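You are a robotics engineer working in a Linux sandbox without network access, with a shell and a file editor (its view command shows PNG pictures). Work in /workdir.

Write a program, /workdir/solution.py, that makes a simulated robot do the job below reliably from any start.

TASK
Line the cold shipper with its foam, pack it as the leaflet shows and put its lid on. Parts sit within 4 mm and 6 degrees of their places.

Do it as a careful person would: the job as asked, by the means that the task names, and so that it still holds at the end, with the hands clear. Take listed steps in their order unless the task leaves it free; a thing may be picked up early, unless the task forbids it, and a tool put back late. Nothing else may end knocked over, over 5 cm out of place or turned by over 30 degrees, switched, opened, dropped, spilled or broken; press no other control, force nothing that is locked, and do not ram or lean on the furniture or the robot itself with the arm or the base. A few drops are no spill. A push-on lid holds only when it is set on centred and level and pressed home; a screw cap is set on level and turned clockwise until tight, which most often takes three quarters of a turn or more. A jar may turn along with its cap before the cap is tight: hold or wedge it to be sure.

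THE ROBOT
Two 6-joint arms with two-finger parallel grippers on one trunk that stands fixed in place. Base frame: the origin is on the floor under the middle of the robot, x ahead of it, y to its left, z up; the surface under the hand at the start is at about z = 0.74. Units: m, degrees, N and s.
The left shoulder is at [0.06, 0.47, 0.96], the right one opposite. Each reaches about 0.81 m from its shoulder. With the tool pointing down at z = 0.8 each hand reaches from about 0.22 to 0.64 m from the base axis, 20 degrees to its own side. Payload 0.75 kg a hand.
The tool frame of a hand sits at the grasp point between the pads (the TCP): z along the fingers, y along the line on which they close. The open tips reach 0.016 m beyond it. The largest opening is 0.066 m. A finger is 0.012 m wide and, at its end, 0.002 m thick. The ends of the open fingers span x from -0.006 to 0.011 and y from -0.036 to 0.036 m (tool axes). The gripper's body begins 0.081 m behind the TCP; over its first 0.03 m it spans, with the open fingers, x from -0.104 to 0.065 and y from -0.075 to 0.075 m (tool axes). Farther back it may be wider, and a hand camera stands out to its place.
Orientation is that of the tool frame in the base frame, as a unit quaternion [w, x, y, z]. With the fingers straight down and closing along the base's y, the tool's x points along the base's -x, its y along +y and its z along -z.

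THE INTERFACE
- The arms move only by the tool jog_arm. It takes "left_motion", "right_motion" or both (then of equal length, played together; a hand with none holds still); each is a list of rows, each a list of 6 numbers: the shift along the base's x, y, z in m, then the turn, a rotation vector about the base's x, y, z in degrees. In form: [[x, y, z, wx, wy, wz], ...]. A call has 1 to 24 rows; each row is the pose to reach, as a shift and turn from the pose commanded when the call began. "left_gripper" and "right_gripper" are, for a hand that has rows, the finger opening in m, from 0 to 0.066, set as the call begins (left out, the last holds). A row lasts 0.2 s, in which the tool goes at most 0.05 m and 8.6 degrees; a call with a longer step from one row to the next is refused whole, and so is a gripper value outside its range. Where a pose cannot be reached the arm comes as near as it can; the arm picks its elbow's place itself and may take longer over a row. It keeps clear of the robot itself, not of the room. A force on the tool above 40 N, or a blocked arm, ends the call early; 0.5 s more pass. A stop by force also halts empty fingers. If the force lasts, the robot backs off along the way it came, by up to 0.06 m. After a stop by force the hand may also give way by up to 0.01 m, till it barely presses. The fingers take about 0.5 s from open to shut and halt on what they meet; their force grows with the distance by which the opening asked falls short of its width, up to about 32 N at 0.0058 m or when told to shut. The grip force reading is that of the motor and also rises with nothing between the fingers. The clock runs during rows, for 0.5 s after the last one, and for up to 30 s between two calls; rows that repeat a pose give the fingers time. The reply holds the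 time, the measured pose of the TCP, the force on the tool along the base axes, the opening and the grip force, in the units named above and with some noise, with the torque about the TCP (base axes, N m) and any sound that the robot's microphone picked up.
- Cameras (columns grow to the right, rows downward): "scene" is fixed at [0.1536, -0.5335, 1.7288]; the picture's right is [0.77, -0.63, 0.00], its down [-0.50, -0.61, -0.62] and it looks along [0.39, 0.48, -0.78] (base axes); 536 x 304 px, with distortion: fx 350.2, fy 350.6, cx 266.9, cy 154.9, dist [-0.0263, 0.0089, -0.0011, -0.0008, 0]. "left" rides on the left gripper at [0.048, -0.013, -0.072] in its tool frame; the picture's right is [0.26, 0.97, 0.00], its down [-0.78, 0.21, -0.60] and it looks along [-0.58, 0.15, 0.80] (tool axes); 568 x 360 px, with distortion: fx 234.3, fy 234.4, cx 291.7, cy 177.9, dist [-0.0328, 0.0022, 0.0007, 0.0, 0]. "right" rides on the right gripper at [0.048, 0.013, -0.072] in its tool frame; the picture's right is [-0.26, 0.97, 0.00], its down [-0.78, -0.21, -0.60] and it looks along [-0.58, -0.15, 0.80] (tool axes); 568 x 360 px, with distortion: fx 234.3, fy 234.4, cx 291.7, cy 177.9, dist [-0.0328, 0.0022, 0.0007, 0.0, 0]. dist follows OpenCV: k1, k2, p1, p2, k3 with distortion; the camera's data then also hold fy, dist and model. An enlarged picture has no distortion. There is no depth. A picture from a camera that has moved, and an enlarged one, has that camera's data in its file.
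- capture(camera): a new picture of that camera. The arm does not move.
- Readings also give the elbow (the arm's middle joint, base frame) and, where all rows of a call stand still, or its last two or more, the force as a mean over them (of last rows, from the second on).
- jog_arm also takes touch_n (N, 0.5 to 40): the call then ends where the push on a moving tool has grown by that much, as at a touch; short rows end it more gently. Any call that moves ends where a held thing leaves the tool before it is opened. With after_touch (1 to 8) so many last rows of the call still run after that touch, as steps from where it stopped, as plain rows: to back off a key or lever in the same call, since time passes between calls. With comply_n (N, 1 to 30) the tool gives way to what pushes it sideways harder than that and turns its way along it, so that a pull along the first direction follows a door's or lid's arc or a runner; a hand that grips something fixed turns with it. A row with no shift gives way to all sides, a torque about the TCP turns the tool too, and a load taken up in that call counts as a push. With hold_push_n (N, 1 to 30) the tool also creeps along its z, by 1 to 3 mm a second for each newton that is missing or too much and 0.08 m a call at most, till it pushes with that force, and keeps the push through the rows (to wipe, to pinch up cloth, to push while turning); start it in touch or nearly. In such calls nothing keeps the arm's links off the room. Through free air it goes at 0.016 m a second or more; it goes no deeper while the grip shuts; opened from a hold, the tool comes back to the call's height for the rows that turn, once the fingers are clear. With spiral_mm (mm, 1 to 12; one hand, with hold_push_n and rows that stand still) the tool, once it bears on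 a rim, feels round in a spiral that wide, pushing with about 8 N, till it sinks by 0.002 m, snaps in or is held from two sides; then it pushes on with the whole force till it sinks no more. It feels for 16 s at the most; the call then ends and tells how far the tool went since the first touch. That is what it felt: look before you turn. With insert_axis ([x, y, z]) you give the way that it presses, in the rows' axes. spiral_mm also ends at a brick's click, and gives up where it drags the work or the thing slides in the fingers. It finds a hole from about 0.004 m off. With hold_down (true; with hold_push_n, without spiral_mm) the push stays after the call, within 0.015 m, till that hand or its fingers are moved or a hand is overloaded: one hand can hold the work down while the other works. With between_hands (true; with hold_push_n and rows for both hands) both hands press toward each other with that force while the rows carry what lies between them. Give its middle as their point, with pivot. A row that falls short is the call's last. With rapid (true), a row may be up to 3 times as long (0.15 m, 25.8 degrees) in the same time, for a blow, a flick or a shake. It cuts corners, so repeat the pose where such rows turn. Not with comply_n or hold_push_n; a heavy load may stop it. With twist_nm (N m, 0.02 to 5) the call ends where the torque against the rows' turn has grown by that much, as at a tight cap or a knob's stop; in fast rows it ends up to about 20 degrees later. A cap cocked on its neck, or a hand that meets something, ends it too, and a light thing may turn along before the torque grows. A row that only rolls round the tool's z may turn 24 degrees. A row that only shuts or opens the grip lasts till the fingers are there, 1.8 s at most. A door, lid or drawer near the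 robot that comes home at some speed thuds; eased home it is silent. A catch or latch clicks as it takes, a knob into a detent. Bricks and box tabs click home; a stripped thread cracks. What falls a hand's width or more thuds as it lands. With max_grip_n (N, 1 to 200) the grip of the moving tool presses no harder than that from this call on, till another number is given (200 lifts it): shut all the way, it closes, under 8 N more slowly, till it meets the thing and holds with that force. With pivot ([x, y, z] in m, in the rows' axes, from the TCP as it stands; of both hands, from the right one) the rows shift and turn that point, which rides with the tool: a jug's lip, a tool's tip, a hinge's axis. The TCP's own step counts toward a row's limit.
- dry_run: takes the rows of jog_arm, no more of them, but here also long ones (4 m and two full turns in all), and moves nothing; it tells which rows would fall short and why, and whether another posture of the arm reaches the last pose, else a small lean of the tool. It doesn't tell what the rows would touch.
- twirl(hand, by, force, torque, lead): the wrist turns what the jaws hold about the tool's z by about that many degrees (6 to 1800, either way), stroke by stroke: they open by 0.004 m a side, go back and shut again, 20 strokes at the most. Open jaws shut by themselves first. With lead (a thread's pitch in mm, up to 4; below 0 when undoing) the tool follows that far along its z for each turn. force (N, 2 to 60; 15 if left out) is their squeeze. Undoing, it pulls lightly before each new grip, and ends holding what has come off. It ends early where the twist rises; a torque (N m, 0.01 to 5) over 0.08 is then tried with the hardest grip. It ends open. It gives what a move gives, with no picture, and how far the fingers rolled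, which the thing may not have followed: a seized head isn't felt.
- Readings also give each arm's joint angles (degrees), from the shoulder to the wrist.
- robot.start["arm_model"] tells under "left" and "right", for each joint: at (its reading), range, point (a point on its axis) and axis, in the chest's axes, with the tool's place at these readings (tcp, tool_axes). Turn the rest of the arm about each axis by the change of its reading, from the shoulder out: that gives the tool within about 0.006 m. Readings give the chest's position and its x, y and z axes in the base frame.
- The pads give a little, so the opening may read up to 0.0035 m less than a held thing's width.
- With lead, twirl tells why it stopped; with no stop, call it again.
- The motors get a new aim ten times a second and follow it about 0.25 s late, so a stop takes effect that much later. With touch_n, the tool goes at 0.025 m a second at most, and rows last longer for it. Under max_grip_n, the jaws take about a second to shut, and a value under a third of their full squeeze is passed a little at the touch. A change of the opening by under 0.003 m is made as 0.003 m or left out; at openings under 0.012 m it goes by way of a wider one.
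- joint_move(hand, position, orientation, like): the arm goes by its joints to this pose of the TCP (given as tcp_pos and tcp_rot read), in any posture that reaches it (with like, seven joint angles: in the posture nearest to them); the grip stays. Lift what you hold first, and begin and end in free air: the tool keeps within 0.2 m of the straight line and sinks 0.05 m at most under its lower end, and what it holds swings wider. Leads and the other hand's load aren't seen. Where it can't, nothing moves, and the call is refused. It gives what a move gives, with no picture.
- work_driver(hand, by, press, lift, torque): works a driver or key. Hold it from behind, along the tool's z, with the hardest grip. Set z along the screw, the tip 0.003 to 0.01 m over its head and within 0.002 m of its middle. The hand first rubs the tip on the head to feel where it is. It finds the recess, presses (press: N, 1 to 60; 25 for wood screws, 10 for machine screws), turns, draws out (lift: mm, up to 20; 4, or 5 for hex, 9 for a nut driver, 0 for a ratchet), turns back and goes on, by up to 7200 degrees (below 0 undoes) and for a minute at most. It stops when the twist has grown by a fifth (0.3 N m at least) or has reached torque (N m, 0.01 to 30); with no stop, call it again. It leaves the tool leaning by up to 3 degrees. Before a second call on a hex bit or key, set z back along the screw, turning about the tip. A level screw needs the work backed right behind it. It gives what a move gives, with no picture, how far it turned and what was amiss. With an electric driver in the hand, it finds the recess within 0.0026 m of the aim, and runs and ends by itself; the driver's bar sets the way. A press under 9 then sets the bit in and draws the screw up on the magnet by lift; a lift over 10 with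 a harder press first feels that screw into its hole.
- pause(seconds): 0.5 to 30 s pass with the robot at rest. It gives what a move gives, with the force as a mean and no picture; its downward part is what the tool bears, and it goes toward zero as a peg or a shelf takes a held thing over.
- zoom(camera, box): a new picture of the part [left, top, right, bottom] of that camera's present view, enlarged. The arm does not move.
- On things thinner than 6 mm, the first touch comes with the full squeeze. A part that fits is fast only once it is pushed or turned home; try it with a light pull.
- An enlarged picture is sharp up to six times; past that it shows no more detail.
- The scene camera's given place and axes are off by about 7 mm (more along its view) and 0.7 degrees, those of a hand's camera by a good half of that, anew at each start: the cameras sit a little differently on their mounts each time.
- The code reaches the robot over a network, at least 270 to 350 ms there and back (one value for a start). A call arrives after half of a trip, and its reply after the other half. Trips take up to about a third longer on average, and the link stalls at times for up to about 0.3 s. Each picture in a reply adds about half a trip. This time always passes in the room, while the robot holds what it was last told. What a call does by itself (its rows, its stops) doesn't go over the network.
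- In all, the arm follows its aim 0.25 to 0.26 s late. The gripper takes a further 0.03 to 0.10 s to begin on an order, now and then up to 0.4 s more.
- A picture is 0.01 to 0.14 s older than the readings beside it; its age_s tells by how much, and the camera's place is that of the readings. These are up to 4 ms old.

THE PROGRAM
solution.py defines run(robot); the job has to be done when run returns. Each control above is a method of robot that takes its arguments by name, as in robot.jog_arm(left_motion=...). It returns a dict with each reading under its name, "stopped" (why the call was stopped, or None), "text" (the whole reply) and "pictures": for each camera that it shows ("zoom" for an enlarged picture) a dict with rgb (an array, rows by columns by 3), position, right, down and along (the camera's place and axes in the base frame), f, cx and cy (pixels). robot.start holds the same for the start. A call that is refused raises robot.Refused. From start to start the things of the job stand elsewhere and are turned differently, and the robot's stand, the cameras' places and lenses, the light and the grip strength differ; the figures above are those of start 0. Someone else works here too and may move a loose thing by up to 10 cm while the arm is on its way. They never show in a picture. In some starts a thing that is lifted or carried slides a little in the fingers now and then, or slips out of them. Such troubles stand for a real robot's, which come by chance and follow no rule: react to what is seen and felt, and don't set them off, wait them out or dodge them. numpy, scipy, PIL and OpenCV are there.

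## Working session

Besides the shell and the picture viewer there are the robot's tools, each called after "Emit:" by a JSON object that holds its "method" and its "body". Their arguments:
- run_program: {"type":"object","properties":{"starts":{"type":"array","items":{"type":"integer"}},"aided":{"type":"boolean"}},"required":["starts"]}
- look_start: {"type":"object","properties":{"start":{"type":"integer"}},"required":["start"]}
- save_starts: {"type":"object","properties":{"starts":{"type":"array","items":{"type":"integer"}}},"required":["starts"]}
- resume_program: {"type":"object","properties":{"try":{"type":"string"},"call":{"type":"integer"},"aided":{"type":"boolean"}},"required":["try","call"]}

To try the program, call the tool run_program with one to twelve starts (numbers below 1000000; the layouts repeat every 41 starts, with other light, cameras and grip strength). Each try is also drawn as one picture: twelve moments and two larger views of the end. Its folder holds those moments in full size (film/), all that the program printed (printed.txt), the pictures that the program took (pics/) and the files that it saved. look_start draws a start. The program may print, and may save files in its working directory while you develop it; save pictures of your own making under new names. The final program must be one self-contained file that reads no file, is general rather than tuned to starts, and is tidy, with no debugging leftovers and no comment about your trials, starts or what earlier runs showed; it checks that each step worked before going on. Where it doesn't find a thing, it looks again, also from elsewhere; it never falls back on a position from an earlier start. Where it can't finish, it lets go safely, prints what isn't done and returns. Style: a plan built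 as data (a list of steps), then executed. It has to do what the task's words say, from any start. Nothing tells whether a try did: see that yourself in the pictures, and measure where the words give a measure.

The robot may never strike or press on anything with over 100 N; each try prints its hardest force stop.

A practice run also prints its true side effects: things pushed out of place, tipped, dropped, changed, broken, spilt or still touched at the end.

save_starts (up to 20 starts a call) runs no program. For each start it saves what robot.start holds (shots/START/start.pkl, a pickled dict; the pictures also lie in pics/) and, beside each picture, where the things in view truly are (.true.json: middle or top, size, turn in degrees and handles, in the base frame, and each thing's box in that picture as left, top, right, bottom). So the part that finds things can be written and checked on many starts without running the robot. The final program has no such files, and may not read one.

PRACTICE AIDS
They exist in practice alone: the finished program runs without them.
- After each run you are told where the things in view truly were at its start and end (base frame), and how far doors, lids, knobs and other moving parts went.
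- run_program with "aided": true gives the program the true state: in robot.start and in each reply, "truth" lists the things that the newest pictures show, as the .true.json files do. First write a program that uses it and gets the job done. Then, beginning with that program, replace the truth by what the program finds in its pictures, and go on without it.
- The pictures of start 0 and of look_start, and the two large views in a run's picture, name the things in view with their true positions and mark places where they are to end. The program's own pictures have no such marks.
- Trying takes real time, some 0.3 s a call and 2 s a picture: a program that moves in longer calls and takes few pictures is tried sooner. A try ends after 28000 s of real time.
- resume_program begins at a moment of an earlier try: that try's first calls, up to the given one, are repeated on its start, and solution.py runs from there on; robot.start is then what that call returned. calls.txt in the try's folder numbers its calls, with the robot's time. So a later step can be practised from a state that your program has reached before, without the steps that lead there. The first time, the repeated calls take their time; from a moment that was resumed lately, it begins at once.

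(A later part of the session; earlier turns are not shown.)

```bash
cd /workdir && cat src/c_shapes.py src/d_parts.py src/e_picture.py src/f_belief.py
```

```text
# ---------------------------------------------------------------- shapes

BENCH, CARD, FOAM, TRAY, ICE, CAP, PESTO, ROBOT, UNKNOWN = range(9)


def block(*rings, at=(0, 0), corner=0):
    """Corners of stacked rectangles, each (length, width, height above the foot) in mm."""
    arc = np.linspace(0, np.pi / 2, 4 if corner else 1)
    return MM * np.array([
        (at[0] + sx * (length / 2 - corner + corner * np.cos(a)),
         at[1] + sy * (width / 2 - corner + corner * np.sin(a)), z)
        for length, width, z in rings for sx in (-1, 1) for sy in (-1, 1) for a in arc])


def drum(*rings, at=(0, 0), sides=24):
    """Points on stacked circles, each (diameter, height above the foot) in mm."""
    return MM * np.array([
        (at[0] + diameter / 2 * np.cos(a), at[1] + diameter / 2 * np.sin(a), z)
        for diameter, z in rings for a in np.arange(sides) * 2 * np.pi / sides])


class Convex:
    """Planes and edges of the hull of some points."""

    def __init__(self, points):
        hull, self.points = ConvexHull(points), points
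        _, first = np.unique(np.round(hull.equations, 5) + 0.0, axis=0, return_index=True)
        self.planes = hull.equations[first]
        normals, ends, faces = hull.equations[:, :3], [], []
        for i, neighbours in enumerate(hull.neighbors):
            for k, j in enumerate(neighbours):
                if i < j and normals[i] @ normals[j] < 0.9999:
                    ends.append(points[np.delete(hull.simplices[i], k)])
                    faces.append(normals[[i, j]])
        self.ends, self.faces = np.array(ends), np.array(faces)
        self.sharp = np.sum(self.faces[:, 0] * self.faces[:, 1], 1) < np.cos(36 * DEG)

    def cross(self, eye, rays):
        """Where rays enter and leave, and through which planes."""
        speed = rays @ self.planes[:, :3].T
        speed[np.abs(speed) < 1e-12] = 1e-12
        t = -(self.planes[:, :3] @ eye + self.planes[:, 3]) / speed
        entering, leaving = np.where(speed < 0, t, -np.inf), np.where(speed > 0, t, np.inf)
        return entering.max(1), leaving.min(1), entering.argmax(1), leaving.argmin(1)

    def gap(self, points):
        return np.max(points @ self.planes[:, :3].T + self.planes[:, 3], -1)

    def edges(self, eye, hollow=False):
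        facing = np.einsum("ijk,ik->ij", self.faces, eye - self.ends[:, 0]) > 0
        outline = facing[:, 0] != facing[:, 1]
        return self.ends[self.sharp if hollow else outline | self.sharp & facing[:, 0]]


class Solid:
    """A convex piece of one material, less some convex hollows."""

    def __init__(self, material, points, hollows=(), exact=True):
        self.material, self.points, self.exact = material, points, exact
        self.body = Convex(points)
        self.hollows = [Convex(hollow) for hollow in hollows]
        self.centre = (points.min(0) + points.max(0)) / 2
        self.radius = np.linalg.norm(points - self.centre, axis=1).max()

    def hit(self, eye, rays):
        """How far along the rays this solid is met, and the surface normals there."""
        t, out, face, _ = self.body.cross(eye, rays)
        normal = self.body.planes[face, :3]
        for hollow in self.hollows:
            first, last, _, face = hollow.cross(eye, rays)
            inside = (first < t + 1e-7) & (last > t)
            t = np.where(inside, last, t)
            normal[inside] = -hollow.planes[face[inside], :3]
        return np.where((t > 0) & (t < out - 1e-7), t, np.inf), normal

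    def gap(self, points):
        """Roughly how far points lie outside this solid."""
        return np.max([self.body.gap(points), *(-h.gap(points) for h in self.hollows)], 0)

    def edges(self, eye):
        return np.concatenate([self.body.edges(eye), *(h.edges(eye, True) for h in self.hollows)])



# ---------------------------------------------------------------- the things of the job

# Where the fingers pinch, the headings that the hand may have there, the thickness between the
# fingers, whether the faces are flat, how much less this hold is liked than the best one, and
# how far the fingers slant against the faces.
Grip = namedtuple("Grip", "point headings width plane cost slant")
ALONG = np.array([0, 180]) * DEG
ACROSS = np.array([90, 270]) * DEG
AROUND = np.arange(0, 360, 15) * DEG


def grip(point, headings, width, plane=True, cost=0.0, slant=0):
    return Grip(np.array(point) * MM, headings, width * MM, plane, cost, slant * DEG)


class Kind:
    """Shape of a thing, with `grips` to carry it by and `tugs` to slide it over the bench by.

    Its x runs along it and its origin is in the middle of its foot."""

    def __init__(self, name, solids, grips=(), tugs=(), turns=ALONG, soft_axis=None, weight=0.1):
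        self.name, self.solids, self.grips, self.tugs = name, solids, grips, tugs or grips
        self.turns, self.soft_axis, self.weight = turns, soft_axis, weight
        self.points = np.concatenate([solid.points for solid in solids])
        self.size = _, width, height = np.ptp(self.points, axis=0)
        on_side = pose((0, height / 2, width / 2), rot((90 * DEG, 0, 0)))
        self.rests = [np.eye(4), on_side] if width < height else [np.eye(4)]


def panel(name, length):
    rings = (length - 6, 12, 0), (length, 18, 5), (length, 18, 90), (length - 4, 14, 96)
    return Kind(name, [Solid(FOAM, block(*rings))], [grip((0, 0, 82), ALONG, 18)], soft_axis=1)


LONG = panel("long foam panel", 229)
SHORT = panel("short foam panel", 99)
RACK_SLOTS = [(kind, pose((x * MM, y * MM, 0))) for kind, x, y in (
    (LONG, 0, 0), (LONG, 0, 55), (SHORT, 64, -55), (SHORT, -64, -55))]
RACK = Kind("rack", [
    Solid(CARD, block((252, 150.5, 0), (252, 150.5, 15.5)), [
        apply(slot, block(*((kind.size[0] / MM + 2, 20, z) for z in (0, 15.5))))
        for kind, slot in RACK_SLOTS])], turns=[0])
SHIPPER = Kind("cold shipper", [
    Solid(CARD, block((237, 145, 0), (237, 145, 82)), [block((231, 139, 4), (231, 139, 82))])],
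    tugs=[spot for side in (-1, 1) for spot in (
        grip((side * 117, 0, 60), ACROSS, 3, cost=0.5),
        *(grip((x, side * 71, 60), ALONG, 3, cost=abs(x) / 50) for x in (-75, 0, 75)),
        *(grip((x, side * 61.5, 68), ALONG, 22, cost=3) for x in (-36, 36)))])
PAD = Kind("foam floor pad", [
    Solid(FOAM, block((223, 131, 0), (229, 137, 5), (229, 137, 12))),
    Solid(TRAY, block((192.5, 100.5, 12), (192.5, 100.5, 21)),
          [drum((56, 12), (56, 21), at=(side * 36, 0)) for side in (-1, 1)]
          + [block((24, 86, 12), (24, 86, 21), at=(side * 80, 0)) for side in (-1, 1)]),
    Solid(FOAM, block((11.5, 71.5, 21), (11.5, 71.5, 86), (7.5, 67.5, 88)))],
    [grip((0, 0, 64), ACROSS, 12)], soft_axis=0)
BRICK = Kind("ice brick", [
    Solid(ICE, block((79, 17, 0), (84, 22, 4), (84, 22, 68), (73, 16.5, 74.5), corner=4)),
    Solid(FOAM, drum((17.2, 74.5), (17.2, 89), sides=16))],
    [grip((0, 0, 56), ALONG, 22), grip((0, 0, 84.5), AROUND, 17, False, 1.0)], weight=1.5)
JAR = Kind("pesto jar", [
    Solid(PESTO, drum((48, 0), (54, 4), (54, 69))), Solid(CAP, drum((54, 69), (54, 81.2)))],
    [grip((0, 0, 68), [0], 54, False)], turns=AROUND, weight=2.5)
LID = Kind("shipper lid", [
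    Solid(CARD, block((239, 147, 0), (239, 147, 32))),
    Solid(FOAM, block((99, 15.6, 45.6), (99, 15.6, 54.5), (96, 12.6, 56))),
    *(Solid(FOAM, block((8.6, 14, 32), (8.6, 14, 45.6), at=(side * 44.6, 0))) for side in (-1, 1))],
    [grip((0, 0, 46), ALONG, 16)],
    [grip((0, 0, 49 + abs(slant) / 8), ALONG, 17, cost=abs(slant) / 10, slant=slant)
     for slant in range(-40, 41, 8)], weight=0.5)

# The hand, in the tool frame: where it pinches, its body, its camera and a finger's sections.
PINCH = np.array([2, 0, 8]) * MM
GRIPPER = [Solid(ROBOT, block((70, 170, -150), (70, 170, -85)), exact=False),
           Solid(ROBOT, block((70, 60, -130), (70, 60, -80), at=(-70, 0)), exact=False),
           Solid(ROBOT, block((40, 70, -120), (40, 70, -64), at=(50, 0)), exact=False)]
FINGER_TIP = (16, 0.8, 10.8, 1.6), (-20, -5.2, 19.9, 11.6)
FINGER_ROOT = (-20, -3, 20, 14), (-33, -4, 31, 24), (-50, -6, 31, 27), (-80, -9, 22, 30)


def finger(side):
    return [Solid(ROBOT, MM * np.array([(x, side * y, z) for z, *xs, thick in sections
                                        for x in xs for y in (0.4, thick)]), exact=exact)
            for sections, exact in ((FINGER_TIP, True), (FINGER_ROOT, False))]

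# ---------------------------------------------------------------- pictures

# Mean and spread of log(red/green), log(blue/green) and log(brightness), and how well such a
# colour suits each material. Greys are shared: shaded foam looks like the robot.
COLOURS = [
    ((-0.08, -0.24, 4.9), (0.07, 0.07, 0.4), {BENCH: 1}),
    ((-0.18, -0.28, 4.4), (0.10, 0.09, 0.45), {BENCH: 1}),
    ((0.28, -0.45, 5.3), (0.08, 0.14, 0.3), {CARD: 1}),
    ((0.45, -0.62, 4.6), (0.12, 0.20, 0.5), {CARD: 1}),
    ((0.26, -0.26, 4.8), (0.06, 0.08, 0.3), {CARD: 1, FOAM: 0.3, TRAY: 0.3}),
    ((0.07, -0.05, 5.3), (0.05, 0.06, 0.3), {FOAM: 1, TRAY: 1, PESTO: 0.4}),
    ((-0.10, 0.14, 5.2), (0.06, 0.07, 0.3), {FOAM: 1, TRAY: 1, ICE: 0.4}),
    ((0.14, -0.09, 4.7), (0.05, 0.06, 0.3), {FOAM: 0.9, TRAY: 1, CARD: 0.3, ROBOT: 0.2}),
    ((0.11, -0.05, 3.7), (0.09, 0.09, 0.4), {ROBOT: 1, TRAY: 0.7, FOAM: 0.45}),
    ((-0.85, 0.42, 5.1), (0.30, 0.15, 0.5), {ICE: 1}),
    ((-0.40, 0.20, 5.4), (0.17, 0.08, 0.3), {ICE: 1}),
    ((-0.65, -0.75, 4.7), (0.18, 0.18, 0.45), {CAP: 1}),
    ((-0.37, -0.52, 5.0), (0.10, 0.11, 0.4), {CAP: 1}),
    ((0.00, -1.15, 4.3), (0.10, 0.40, 0.5), {PESTO: 1}),
]
ALBEDO = np.array([0.3, 0.5, 0.9, 0.45, 0.4, 0.3, 0.15, 0.05, 0.3])


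class Picture:
    """A picture, the frame of its camera, and how likely each pixel shows each material."""

    def __init__(self, data, camera):
        self.camera = camera
        self.f = np.array([data["f"], data.get("fy", data["f"])])
        self.centre = np.array([data["cx"], data["cy"]])
        self.dist = data.get("dist", np.zeros(5))
        self.rgb = cv2.GaussianBlur(np.asarray(data["rgb"], np.float32), (0, 0), 0.6)
        self.size = np.array(self.rgb.shape[1::-1])
        self.chance = self.classify()

    def features(self):
        red, green, blue = cv2.split(np.log(self.rgb + 10))
        return np.dstack([red - green, blue - green, np.maximum(np.maximum(red, green), blue)])

    def classify(self):
        features = self.features()
        density, suits = [], np.zeros((len(COLOURS), UNKNOWN + 1), np.float32)
        for row, (mean, width, materials) in zip(suits, COLOURS):
            off = (features - np.float32(mean)) / np.float32(width)
            far = np.einsum("ijk,ijk->ij", off, off)
            density.append((1 + far / 8) ** -5.5 / np.float32(np.prod(width) ** 0.5))
            row[list(materials)] = list(materials.values())
        density = np.dstack(density)
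        return density @ suits / (density.sum(2, keepdims=True) + np.float32(1e-4))

    def pixels(self, plane):
        """Pixel places of points given on the plane at unit depth."""
        k1, k2, p1, p2, k3 = self.dist
        x, y = plane[..., 0], plane[..., 1]
        r2 = np.minimum(x * x + y * y, 4)
        gain = 1 + r2 * (k1 + r2 * (k2 + r2 * k3))
        bent = np.stack([x * gain + 2 * p1 * x * y + p2 * (r2 + 2 * x * x),
                         y * gain + 2 * p2 * x * y + p1 * (r2 + 2 * y * y)], -1)
        return bent * self.f + self.centre

    def project(self, points):
        local = apply(inv(self.camera.world()), points)
        return self.pixels(np.clip(local[..., :2] / np.maximum(local[..., 2:], 1e-4), -9, 9))

    def rays(self, pixels):
        """Base-frame directions, of unit depth, through some pixels."""
        plane = (pixels - self.centre) / self.f
        for _ in range(4):
            plane += (pixels - self.pixels(plane)) / self.f
        return np.c_[plane, np.ones(len(plane))] @ self.camera.world()[:3, :3].T

    def contains(self, pixels, margin=1):
        return np.all((pixels >= margin) & (pixels <= self.size - 1 - margin), -1)

    def colours(self, pixels):
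        return cv2.remap(self.rgb, pixels.astype(np.float32), None, cv2.INTER_LINEAR,
                         borderMode=cv2.BORDER_REPLICATE)

    def chances(self, pixels, material, strictness=2):
        index = np.clip(np.rint(pixels), 0, self.size - 1).astype(int)
        return self.chance[index[..., 1], index[..., 0], material] ** strictness



# ---------------------------------------------------------------- where everything is

def spread(shift, turn, squash=0.0):
    """Standard deviations of a frame's pose, from millimetres and degrees."""
    return np.r_[np.ones(3) * shift * MM, np.ones(3) * turn * DEG, squash]


def on_bench(shift, turn):
    return spread((shift, shift, 0), (0, 0, turn))


def adjoint(T):
    """Maps a small motion in T's own axes to a twist in the base frame."""
    R = T[:3, :3]
    return np.block([[R, np.cross(T[:3, 3], R.T).T], [np.zeros((3, 3)), R]])


class Frame:
    """Something with an uncertain pose that rides on another frame, or on none."""

    def __init__(self, belief, name, local, doubt, parent=None, solids=(), soft_axis=1):
        self.belief, self.name, self.local, self.parent = belief, name, local, parent
        self.solids, self.soft_axis, self.squash = list(solids), soft_axis, 0.0
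        self.slot = belief.extend(doubt)
        belief.frames.append(self)
        self.number = len(belief.frames)

    def base(self):
        return self.parent.world() if self.parent else np.eye(4)

    def base_twists(self):
        return self.parent.twists() if self.parent else np.zeros((6, len(self.belief.trial)))

    def world(self):
        step = self.belief.trial[self.slot]
        return self.base() @ self.local @ pose(step[:3], rot(step[3:6]))

    def shape(self):
        """The pose together with the squash that foam takes in a grip."""
        scale = np.ones(4)
        scale[self.soft_axis] += self.squash + self.belief.trial[self.slot][6]
        return self.world() * scale

    def twists(self):
        """How each number of the belief's state moves this frame."""
        G = self.base_twists()
        G[:, self.slot][:, :6] += adjoint(self.world())
        return G

    def absorb(self, trial):
        step = trial[self.slot]
        self.local = self.local @ pose(step[:3], rot(step[3:6]))
        self.squash = round(np.clip(self.squash + step[6], -0.7, 0), 4)

    def blur(self, doubt, about=np.eye(4)):
        """Add doubt, along and about the axes of a pose that is given in this frame."""
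        root = np.diag(doubt)
        root[:6] = adjoint(about) @ root[:6]
        self.belief.cov[self.slot, self.slot] += root @ root.T

    def forget(self, keep):
        self.belief.cov[self.slot] *= keep
        self.belief.cov[:, self.slot] *= keep

    def put(self, local, doubt, parent=None, about=np.eye(4)):
        self.local, self.parent, self.squash = local, parent, 0.0
        self.forget(0)
        self.blur(doubt, about)


class Thing(Frame):
    """A thing of the job. It has no solids for as long as its whereabouts are unknown."""

    def __init__(self, belief, name, kind):
        super().__init__(belief, name, np.eye(4), spread(0, 0), soft_axis=kind.soft_axis or 0)
        self.kind, self.lost = kind, False

    def family(self):
        """This thing and all that sits in it."""
        return [self] + [member for frame in self.belief.frames if frame.parent is self
                         for member in frame.family()]

    def show(self, known=True):
        for member in self.family():
            member.solids = member.kind.solids if known else []

    def lose(self):
        self.put(self.world(), spread(0, 0))
        self.show(False)
        self.lost = True

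    def points(self):
        return np.concatenate([apply(m.world(), m.kind.points) for m in self.family()])

    def middle(self):
        points = self.points()
        return (points.min(0) + points.max(0)) / 2

    def level(self):
        """A level pose at the middle of this thing, in its own frame."""
        return inv(self.world()) @ pose(self.middle())

    def radius(self):
        return np.linalg.norm(self.points() - self.middle(), axis=1).max()


class Tool(Frame):
    """The true pose of a hand: the arm stands a little askew and its joints are offset."""

    WOBBLE = spread(0.9, 0.3)

    def __init__(self, belief, arm):
        stand = Frame(belief, arm.hand + " stand", pose(arm.shoulder), spread(3, (0.9, 0.6, 0)))
        super().__init__(belief, arm.hand + " hand", np.eye(4), self.WOBBLE, stand, GRIPPER)
        self.arm, self.q, self.offsets = arm, arm.q, np.zeros(6)
        self.offset_slot = belief.extend(np.array([1.2, 1.5, 1.5, 2.5, 2.5, 2.5]) * DEG)
        self.posture = self.links = None

    def chain(self):
        q = self.q + self.offsets + self.belief.trial[self.offset_slot]
        if not np.array_equal(q, self.posture):
            self.posture, self.links = q, self.arm.chain(q)
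        return self.links

    def stand(self):
        return self.parent.world() @ pose(-self.arm.shoulder)

    def base(self):
        return self.stand() @ self.chain()[0]

    def base_twists(self):
        _, points, axes = self.chain()
        G = self.parent.twists()
        G[:, self.offset_slot] = adjoint(self.stand()) @ np.c_[np.cross(points, axes), axes].T
        return G

    def balls(self, q=None):
        """Centres of balls that together stand for the arm, as it is or at other readings."""
        T, points, _ = self.chain() if q is None else self.arm.chain(q + self.offsets)
        knots = np.array([points[1] - (0, 0, 0.1), *points[[1, 2, 4]], apply(T, (0, 0, -0.13))])
        return np.linspace(knots[:-1], knots[1:], 7).reshape(-1, 3)

    def sweep(self, q):
        """Points that the arm and its hand pass on the way to other readings."""
        return np.concatenate([np.r_[self.balls(via), [self.at(via)[:3, 3]]]
                               for via in np.linspace(self.q, q, 4)])

    def absorb(self, trial):
        super().absorb(trial)
        self.offsets += trial[self.offset_slot]

    def follow(self):
        """Take over the arm's new reading; what was learnt locally fades with the way."""
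        keep = np.exp(-np.linalg.norm(self.arm.q - self.q) / (60 * DEG))
        self.q = self.arm.q
        self.local = moved(np.eye(4), keep * between(np.eye(4), self.local))
        self.forget(keep)
        self.blur(self.WOBBLE * np.sqrt(1 - keep ** 2))

    def at(self, q):
        return self.stand() @ self.arm.fk(q + self.offsets) @ self.local

    def solve(self, T, near=None):
        """The joint readings at which the hand is truly at T, or None."""
        near = None if near is None else near + self.offsets
        true = self.arm.ik(inv(self.stand()) @ T @ inv(self.local), near)
        if true is None or not self.arm.allows(true - self.offsets):
            return None
        return true - self.offsets


class Belief:
    """A Kalman filter over the poses of things, hands and cameras."""

    def __init__(self):
        self.frames, self.cov, self.trial = [], np.zeros((0, 0)), np.zeros(0)

    def extend(self, doubt):
        old = len(self.trial)
        self.cov = np.pad(self.cov, (0, len(doubt)))
        self.cov[old:, old:] = np.diag(np.square(doubt))
        self.trial = np.zeros(len(self.cov))
        return slice(old, len(self.cov))

    def commit(self, cov):
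        for frame in self.frames:
            frame.absorb(self.trial)
        self.cov, self.trial = cov, np.zeros(len(cov))

    def cast(self, eye, rays, frames=None):
        """Distance, material, surface normal and owner of what each ray meets first.

        The owner is a frame's number counted from 1, 0 for the room and -1 for a rough shape."""
        depth = np.where(rays[:, 2] < -1e-6, (TABLE - eye[2]) / np.minimum(rays[:, 2], -1e-6), 99)
        material = np.where(depth < 99, BENCH, UNKNOWN)
        normal, owner = np.tile([0.0, 0, 1], (len(rays), 1)), np.zeros(len(rays), int)
        length = np.linalg.norm(rays, axis=1)
        for frame in self.frames if frames is None else frames:
            if not frame.solids:
                continue
            back = np.linalg.inv(frame.shape())
            local_eye, local_rays = apply(back, eye), rays @ back[:3, :3].T
            directions = unit(local_rays)
            for solid in frame.solids:
                to = solid.centre - local_eye
                near = np.flatnonzero(to @ to - (directions @ to) ** 2 < solid.radius ** 2)
                if len(near):
                    t, facing = solid.hit(local_eye, local_rays[near])
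                    first = t < depth[near]
                    met = near[first]
                    depth[met], owner[met] = t[first], frame.number if solid.exact else -1
                    material[met], normal[met] = solid.material, unit(facing[first] @ back[:3, :3])
            if isinstance(frame, Tool):
                to = frame.balls() - eye
                along = rays @ to.T / length[:, None]
                through = (np.sum(to * to, 1) - along ** 2 < ARM_RADIUS ** 2) & (along > ARM_RADIUS)
                t = np.where(through, along, np.inf).min(1) / length
                met = t < depth
                depth[met], material[met], owner[met] = t[met], ROBOT, -1
        return depth, material, normal, owner
```

```bash
cd /workdir && cat src/g_track.py src/h_search.py
```

```text
# ---------------------------------------------------------------- fitting shapes to edges

class Outline:
    """Points on the edges of some frames that a picture should show."""

    def __init__(self, belief, frames, picture):
        self.picture = picture
        camera = picture.camera.world()
        eye, R, f = camera[:3, 3], camera[:3, :3], picture.f[0]
        points, along, owner = self.sample(frames, eye, f)
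        local, along = (points - eye) @ R, along @ R
        depth = np.maximum(local[:, 2], 1e-3)
        plane = local[:, :2] / depth[:, None]
        tangent = along[:, :2] - plane * along[:, 2:]
        seen = (depth > 0.02) & picture.contains(picture.pixels(np.clip(plane, -9, 9)), 4)
        seen = np.flatnonzero(seen & (np.linalg.norm(tangent, axis=1) > 0.15))
        across = unit(tangent) @ [[0, 1], [-1, 0]]

        steps = np.array([-2.2, -0.2, 0, 0.2, 2.2])[:, None, None] / f
        rays = np.insert((plane[seen] + steps * across[seen]).reshape(-1, 2), 2, 1, axis=1)
        reach, material, normal, met = (
            a.reshape(5, len(seen), *a.shape[1:]) for a in belief.cast(eye, rays @ R.T))
        clear = (np.maximum(reach[1], reach[3]) > depth[seen] - 1.5 * MM) & (met.min(0) >= 0)
        clear &= (reach[2] > depth[seen] - 0.5 * MM) | (met[2] == 0)
        clear &= (material[0] == material[1]) & (material[3] == material[4])
        bold = material[1] != material[3]
        alone = np.minimum(np.sum(normal[0] * normal[1], 1), np.sum(normal[3] * normal[4], 1)) > 0.9
        fold = (np.sum(normal[1] * normal[3], 1) < 0.6) | (np.abs(reach[1] - reach[3]) > 0.02)
        chosen = clear & (bold | alone & fold & (material[1] != ROBOT))
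        keep = seen[chosen]

        self.points, self.owner = points[keep], owner[keep]
        self.plane, self.across, self.bold = plane[keep], across[keep], bold[chosen]
        self.scale = f / depth[keep]
        self.sides = material[[1, 3]][:, chosen]
        self.behind = reach[[1, 3]][:, chosen] > depth[keep] + 4 * MM
        light = np.log(ALBEDO[material] * (1.6 + normal[..., 2]))
        self.brighter = (light[3] - light[1])[chosen]

        pull = np.c_[self.across, -np.sum(self.across * self.plane, 1)] @ R.T * self.scale[:, None]
        wrench = np.c_[pull, np.cross(self.points, pull)]
        self.pull = pull
        self.jacobian = -wrench @ picture.camera.twists()
        for k, frame in enumerate(frames):
            mine = self.owner == k
            self.jacobian[mine] += wrench[mine] @ frame.twists()
            own = apply(np.linalg.inv(frame.shape()), self.points[mine])[:, frame.soft_axis]
            self.jacobian[mine, frame.slot.stop - 1] += own * (
                pull[mine] @ frame.world()[:3, frame.soft_axis])

    @staticmethod
    def sample(frames, eye, f):
        """Points every few pixels along the edges, their directions and their frames."""
        ends, owner = [], []
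        for k, frame in enumerate(frames):
            shape = frame.shape()
            local_eye = apply(np.linalg.inv(shape), eye)
            for solid in frame.solids:
                if solid.exact:
                    ends.append(apply(shape, solid.edges(local_eye)))
                    owner += [k] * len(ends[-1])
        ends = np.concatenate(ends)
        away = np.linalg.norm(ends - eye, axis=2)
        span = f * np.linalg.norm(np.diff(unit(ends - eye), axis=1)[:, 0], axis=1)
        counts = (span / np.clip(span.sum() / 500, 2.5, 8) + 0.6).astype(int)
        edge = np.repeat(np.arange(len(ends)), counts)
        share = (np.arange(len(edge)) - (np.cumsum(counts) - counts)[edge] + 0.5) / counts[edge]
        share = share * away[edge, 0] / (share * away[edge, 0] + (1 - share) * away[edge, 1])
        way = ends[edge, 1] - ends[edge, 0]
        return ends[edge, 0] + share[:, None] * way, unit(way), np.array(owner)[edge]

    def evidence(self, reach):
        """How much like its edge each step across looks, and where exactly that edge lies."""
        picture, steps = self.picture, np.arange(-reach - 3, reach + 4)
        across = self.across[:, None] / picture.f[0]
        line = self.plane[:, None] + steps[:, None] * across
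        lines = [picture.pixels(line + k * across @ [[0, 1], [-1, 0]]) for k in (-1.5, 0, 1.5)]
        colour = np.mean([picture.colours(pixels) for pixels in lines], 0)
        change = (colour[:, 2:] - colour[:, :-2]) / 2
        slope = np.linalg.norm(change, axis=2)
        before, here, after = slope[:, 1:-3], slope[:, 2:-2], slope[:, 3:-1]
        place = steps[3:-3] + np.clip(
            0.5 * (after - before) / np.maximum(2 * here - before - after, 1e-6), -0.5, 0.5)
        level = 2.5 + 0.025 * colour[:, 3:-3].mean(2)
        score = (here >= before) * (here > after) * here ** 2 / (here ** 2 + level ** 2)
        score *= 0.75 + 0.25 * np.minimum(here / (6 * level), 1)

        parts = [slice(0, -6), slice(6, None)], [slice(1, -5), slice(5, -1)]
        chance = [np.mean([picture.chances(pixels, side[:, None], 1) for pixels in lines], 0)
                  for side in self.sides]
        for k in (0, 1):
            fits = np.maximum(*(chance[k][:, part[k]] for part in parts))
            other = np.minimum(*(chance[1 - k][:, part[k]] for part in parts))
            vague = np.isin(self.sides[k], (BENCH, UNKNOWN, PESTO)) | self.behind[k] & self.bold
            fits = np.maximum(fits, vague[:, None] * 0.7 * (1 - other))
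            score *= 0.08 + 0.92 * np.minimum(1.6 * fits, 1)
        grey = np.isin(self.sides, (FOAM, TRAY)).all(0) | ~self.bold
        wrong = change[:, 2:-2].sum(2) * self.brighter[:, None] < 0
        score[wrong & (grey & (np.abs(self.brighter) > 0.25))[:, None]] *= 0.3
        return score * picture.contains(lines[1][:, 3:-3]), place


def align(A, origin, score, place, weight, guesses, widths):
    """Slide each guess to the edges near it, ever more narrowly; return the best one."""
    reach, rows = score.shape[1] // 2, np.arange(len(A))
    for width in widths:
        bell = np.exp(-0.5 * (np.arange(-int(3 * width) - 1, int(3 * width) + 2) / width) ** 2)
        mass = ndimage.convolve1d(score, bell, axis=1, mode="constant")
        sharp = ndimage.convolve1d(score ** 2, bell, axis=1, mode="constant")
        aim = ndimage.convolve1d(score ** 2 * place, bell, axis=1, mode="constant") / (sharp + 1e-9)
        mass[:, [0, -1]] = 0
        worth = np.log(0.15 + np.minimum(mass, 1))

        def cells(guesses):
            return np.clip(np.rint(guesses @ A.T - origin) + reach, 0, 2 * reach).astype(int)

        def best(guesses, count):
            merit = 2 * worth[rows, cells(guesses)] @ weight - 0.5 * np.sum(guesses ** 2, 1)
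            return guesses[np.argsort(-merit)[:count]]

        guesses = best(guesses, 40)
        for _ in range(4):
            cell = cells(guesses)
            trust = weight * mass[rows, cell] / (mass[rows, cell] + 0.25) * 4 / max(width, 1)
            information = (trust[:, None] * A.T) @ A + np.eye(A.shape[1])
            pull = (trust * (aim[rows, cell] + origin)) @ A
            guesses = np.linalg.solve(information, pull[..., None])[..., 0]
    return best(guesses, 1)[0]


class Fit:
    """The best match of some frames' edges to pictures, within what the belief allows."""

    def __init__(self, belief, frames, pictures, within=0.025):
        self.belief, self.frames = belief, frames
        self.quality = self.support = self.surprise = self.weakest = 0.0
        values, vectors = np.linalg.eigh(belief.cov)
        self.root = vectors * np.sqrt(np.maximum(values, 0))
        for turn in range(7):
            self.outlines = [Outline(belief, frames, picture) for picture in pictures]
            self.outlines = [o for o in self.outlines if len(o.points) >= 8]
            if not self.outlines:
                self.quality = self.support = 0.0
                break
            if self.improve(0 if turn else within) < (0.7 if turn else 0.3):
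                break
        self.trial, belief.trial = belief.trial, np.zeros(len(belief.trial))

    def gather(self, name):
        return np.concatenate([getattr(outline, name) for outline in self.outlines])

    def improve(self, within):
        """One round of matching; returns how far it moved the edges, in pixels."""
        H, scale = self.gather("jacobian"), self.gather("scale")
        U, sizes, Vt = np.linalg.svd(H @ self.root, full_matrices=False)
        rank = max(1, int(np.sum(sizes > 0.02)))
        A, self.basis = U[:, :rank] * sizes[:rank], self.root @ Vt[:rank].T
        origin = H @ self.belief.trial
        step = np.minimum(1, max(2, within * np.median(scale)) * np.sqrt(len(A)) / sizes[:rank])
        doubt = np.percentile(np.linalg.norm(A * step, axis=1), 90)
        reach = int(np.clip(3 * doubt + 5, 7, 90 if within else 12))
        score, place = (np.concatenate(a) for a in zip(*(o.evidence(reach) for o in self.outlines)))
        share = np.concatenate([np.where(o.bold, 1, 0.5) * min(0.5, 50 / len(o.bold))
                                for o in self.outlines])

        guess = np.linalg.lstsq(A, origin, rcond=None)[0][None]
        count = int(np.clip(60 * doubt ** 2, 200, 4000)) if within else 60
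        others = guess + step * np.random.default_rng(0).normal(size=(count, rank))
        widths = [w for w in (12, 6, 3) if w <= reach / 4] + [1.6, 0.9]
        found = align(A, origin, score, place, share, np.r_[guess, others], widths)

        noise = 0.45 ** 2 + (0.3 * MM * scale) ** 2
        for _ in range(4):
            miss = place - (A @ found - origin)[:, None]
            match = score * np.exp(-0.5 * miss ** 2 / (0.8 + 2 * noise[:, None]))
            self.match = match.max(1)
            aim = place[np.arange(len(A)), match.argmax(1)]
            trust = share * self.match / (self.match + 0.2) / noise
            self.information = (trust * A.T) @ A + np.eye(rank)
            found = np.linalg.solve(self.information, (trust * (aim + origin)) @ A)
        self.belief.trial = self.basis @ found

        share = share * np.where(self.gather("bold"), 1, 0.3)
        matched = share * np.minimum(self.match / 0.5, 1)
        self.support, self.surprise = matched.sum(), np.linalg.norm(found)
        self.quality = self.support / share.sum() - 0.03 * max(self.surprise - 5, 0)
        facing = (unit(self.gather("pull")[:, :2]) @ [np.cos(AROUND), np.sin(AROUND)]) ** 4
        self.weakest = np.min((matched @ facing + 0.5) / (share @ facing + 0.5))
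        return np.percentile(np.abs(A @ found - origin), 90)

    def good(self, quality=0.55):
        """Most edges were found, and so were the edges of every direction."""
        return self.quality > quality and self.weakest > quality - 0.2 and self.support > 6

    def unseen(self):
        """The frames whose edges should show clearly and were not found."""
        match, bold = np.minimum(self.match / 0.5, 1), self.gather("bold")
        found = [match[bold & (self.gather("owner") == k)] for k in range(len(self.frames))]
        return [frame for frame, own in zip(self.frames, found) if 4 + own.sum() < 0.3 * len(own)]

    def accept(self):
        gain = np.eye(len(self.information)) - np.linalg.inv(self.information)
        self.belief.trial = self.trial
        self.belief.commit(self.belief.cov - self.basis @ gain @ self.basis.T)



# ---------------------------------------------------------------- searching by colour

def sketch(thing, eye, among=None, count=28):
    """Points on a thing and just beside it, their materials, and weights of opposite signs."""
    to = thing.middle() - eye
    steps = np.linspace(-1.1, 1.1, count) * thing.radius()
    rays = to + grid(steps, steps) @ np.linalg.svd(to[None])[2][1:]
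    depth, material, _, owner = thing.belief.cast(eye, rays, among)
    inside = np.isin(owner, [member.number for member in thing.family()])
    away, nearest = ndimage.distance_transform_edt(~inside.reshape(count, count), None, True, True)
    nearest = np.ravel_multi_index(nearest, (count, count), "clip").ravel()
    beside = (owner == 0) & (away.ravel() < 2.1)
    points, material = eye + depth[nearest, None] * rays, material[nearest]
    share = inside / np.sqrt(np.bincount(material, inside)[material] + 1)
    weight = share / max(share.sum(), 1e-9) - 0.7 * beside / max(beside.sum(), 20)
    used = inside | beside
    return points[used], material[used], weight[used]


def likeness(thing, picture):
    """How well the colours of a picture bear out a thing where it is believed to be."""
    points, material, weight = sketch(thing, picture.camera.world()[:3, 3])
    pixels = picture.project(points)
    weight = weight * picture.contains(pixels)
    return picture.chances(pixels, material) @ weight / max(weight[weight > 0].sum(), 1e-9)


def likely_poses(thing, picture, region, rest, heading, count=12):
    """The bench poses in a region at which a picture best shows the colours of a thing."""
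    eye = picture.camera.world()[:3, 3]
    cell = 0.3 * (eye[2] - TABLE)
    steps = np.arange(-cell / 2, cell / 2, thing.radius() / 11)
    shifts = grid(steps, steps, [0])
    period = 2 * np.pi / len(thing.kind.turns) if rest[2, 2] > 0.9 else 2 * np.pi
    yaws = heading + np.arange(-period / 2, period / 2 - DEG, 15 * DEG)
    thing.local = rest
    height = TABLE + thing.middle()[2]
    materials = list({solid.material for member in thing.family() for solid in member.solids})
    found = [np.zeros((0, 4))]
    for x, y in grid(*(np.arange(low, high, cell) + cell / 2 for low, high in region)):
        anchors = picture.project(np.r_[[(0, 0, 0)], shifts] + (x, y, height))
        around = anchors[1:, None, None] + grid([-3, 0, 3], [-3, 0, 3])[:, None]
        seen = picture.chances(around, materials).max((1, 2)) > 0.6
        seen &= picture.contains(anchors[1:])
        for yaw in yaws if seen.any() else ():
            thing.local = flat(x, y, yaw) @ rest
            points, material, weight = sketch(thing, eye, thing.family())
            pixels = picture.project(points) + (anchors[1:][seen] - anchors[0])[:, None]
            chances = np.where(picture.contains(pixels), picture.chances(pixels, material), 0.3)
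            found.append(np.c_[chances @ weight, shifts[seen] + (x, y, yaw)])
    found, poses = np.concatenate(found), []
    while len(poses) < count and len(found := found[found[:, 0] > 0.25]):
        _, x, y, yaw = found[found[:, 0].argmax()]
        poses.append(flat(x, y, yaw) @ rest)
        found = found[(np.hypot(*(found[:, 1:3] - (x, y)).T) > 0.3 * thing.radius())
                      | (np.abs(wrap(found[:, 3] - yaw, period)) > 20 * DEG)]
    return poses


class Bench:
    """Where the bench top is, and where other things than those of the job stand on it."""

    CELL = 0.008
    AXES = np.arange(0.1, 1.0, CELL), np.arange(-0.72, 0.72, CELL)

    def __init__(self):
        self.cells = grid(*self.AXES, [TABLE])
        self.bare, self.covered = np.zeros([2] + [len(axis) for axis in self.AXES])

    def add(self, picture, all_known):
        eye, pixels = picture.camera.world()[:3, 3], picture.project(self.cells)
        seen = np.flatnonzero(picture.contains(pixels))
        seen = seen[picture.camera.belief.cast(eye, self.cells[seen] - eye)[3] == 0]
        bare, dark = (picture.chances(pixels[seen], material) for material in (BENCH, ROBOT))
        self.bare.flat[seen] = np.maximum(self.bare.flat[seen], bare)
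        self.covered.flat[seen] += all_known * (1 - bare - dark)

    def index(self, points):
        return (points[..., :2] - self.cells[0, :2]) / self.CELL

    def hull(self, points):
        corners = cv2.convexHull(np.rint(16 * self.index(points)[:, ::-1]).astype(np.int32))
        return cv2.fillConvexPoly(np.zeros(self.bare.shape, np.uint8), corners, 1, shift=4) > 0

    def distance(self, mask, points):
        """How far points lie outside the cells of a mask; below zero inside it."""
        signed = ndimage.distance_transform_edt(~mask) - ndimage.distance_transform_edt(mask)
        signed = self.CELL * (signed - np.sign(signed) / 2)
        return ndimage.map_coordinates(signed, np.moveaxis(self.index(points), -1, 0), order=1,
                                       mode="nearest")

    def margins(self, points, things):
        """How far points are from the bench's edge, from the things, and from anything else."""
        bare = ndimage.binary_opening(self.bare > 0.6, iterations=2)
        labels, _ = ndimage.label(bare)
        bare &= np.bincount(labels.ravel())[labels] > 100
        taken = np.any([self.hull(thing.points()) for thing in things], 0)
        top = self.hull(self.cells[(bare | taken).ravel()])
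        clutter = top & (self.covered > 0.6) & (self.bare < 0.2)
        clutter = ndimage.binary_opening(clutter, iterations=2)
        clutter[0] = True
        return [self.distance(mask, points) for mask in (~top, taken, clutter)]
```

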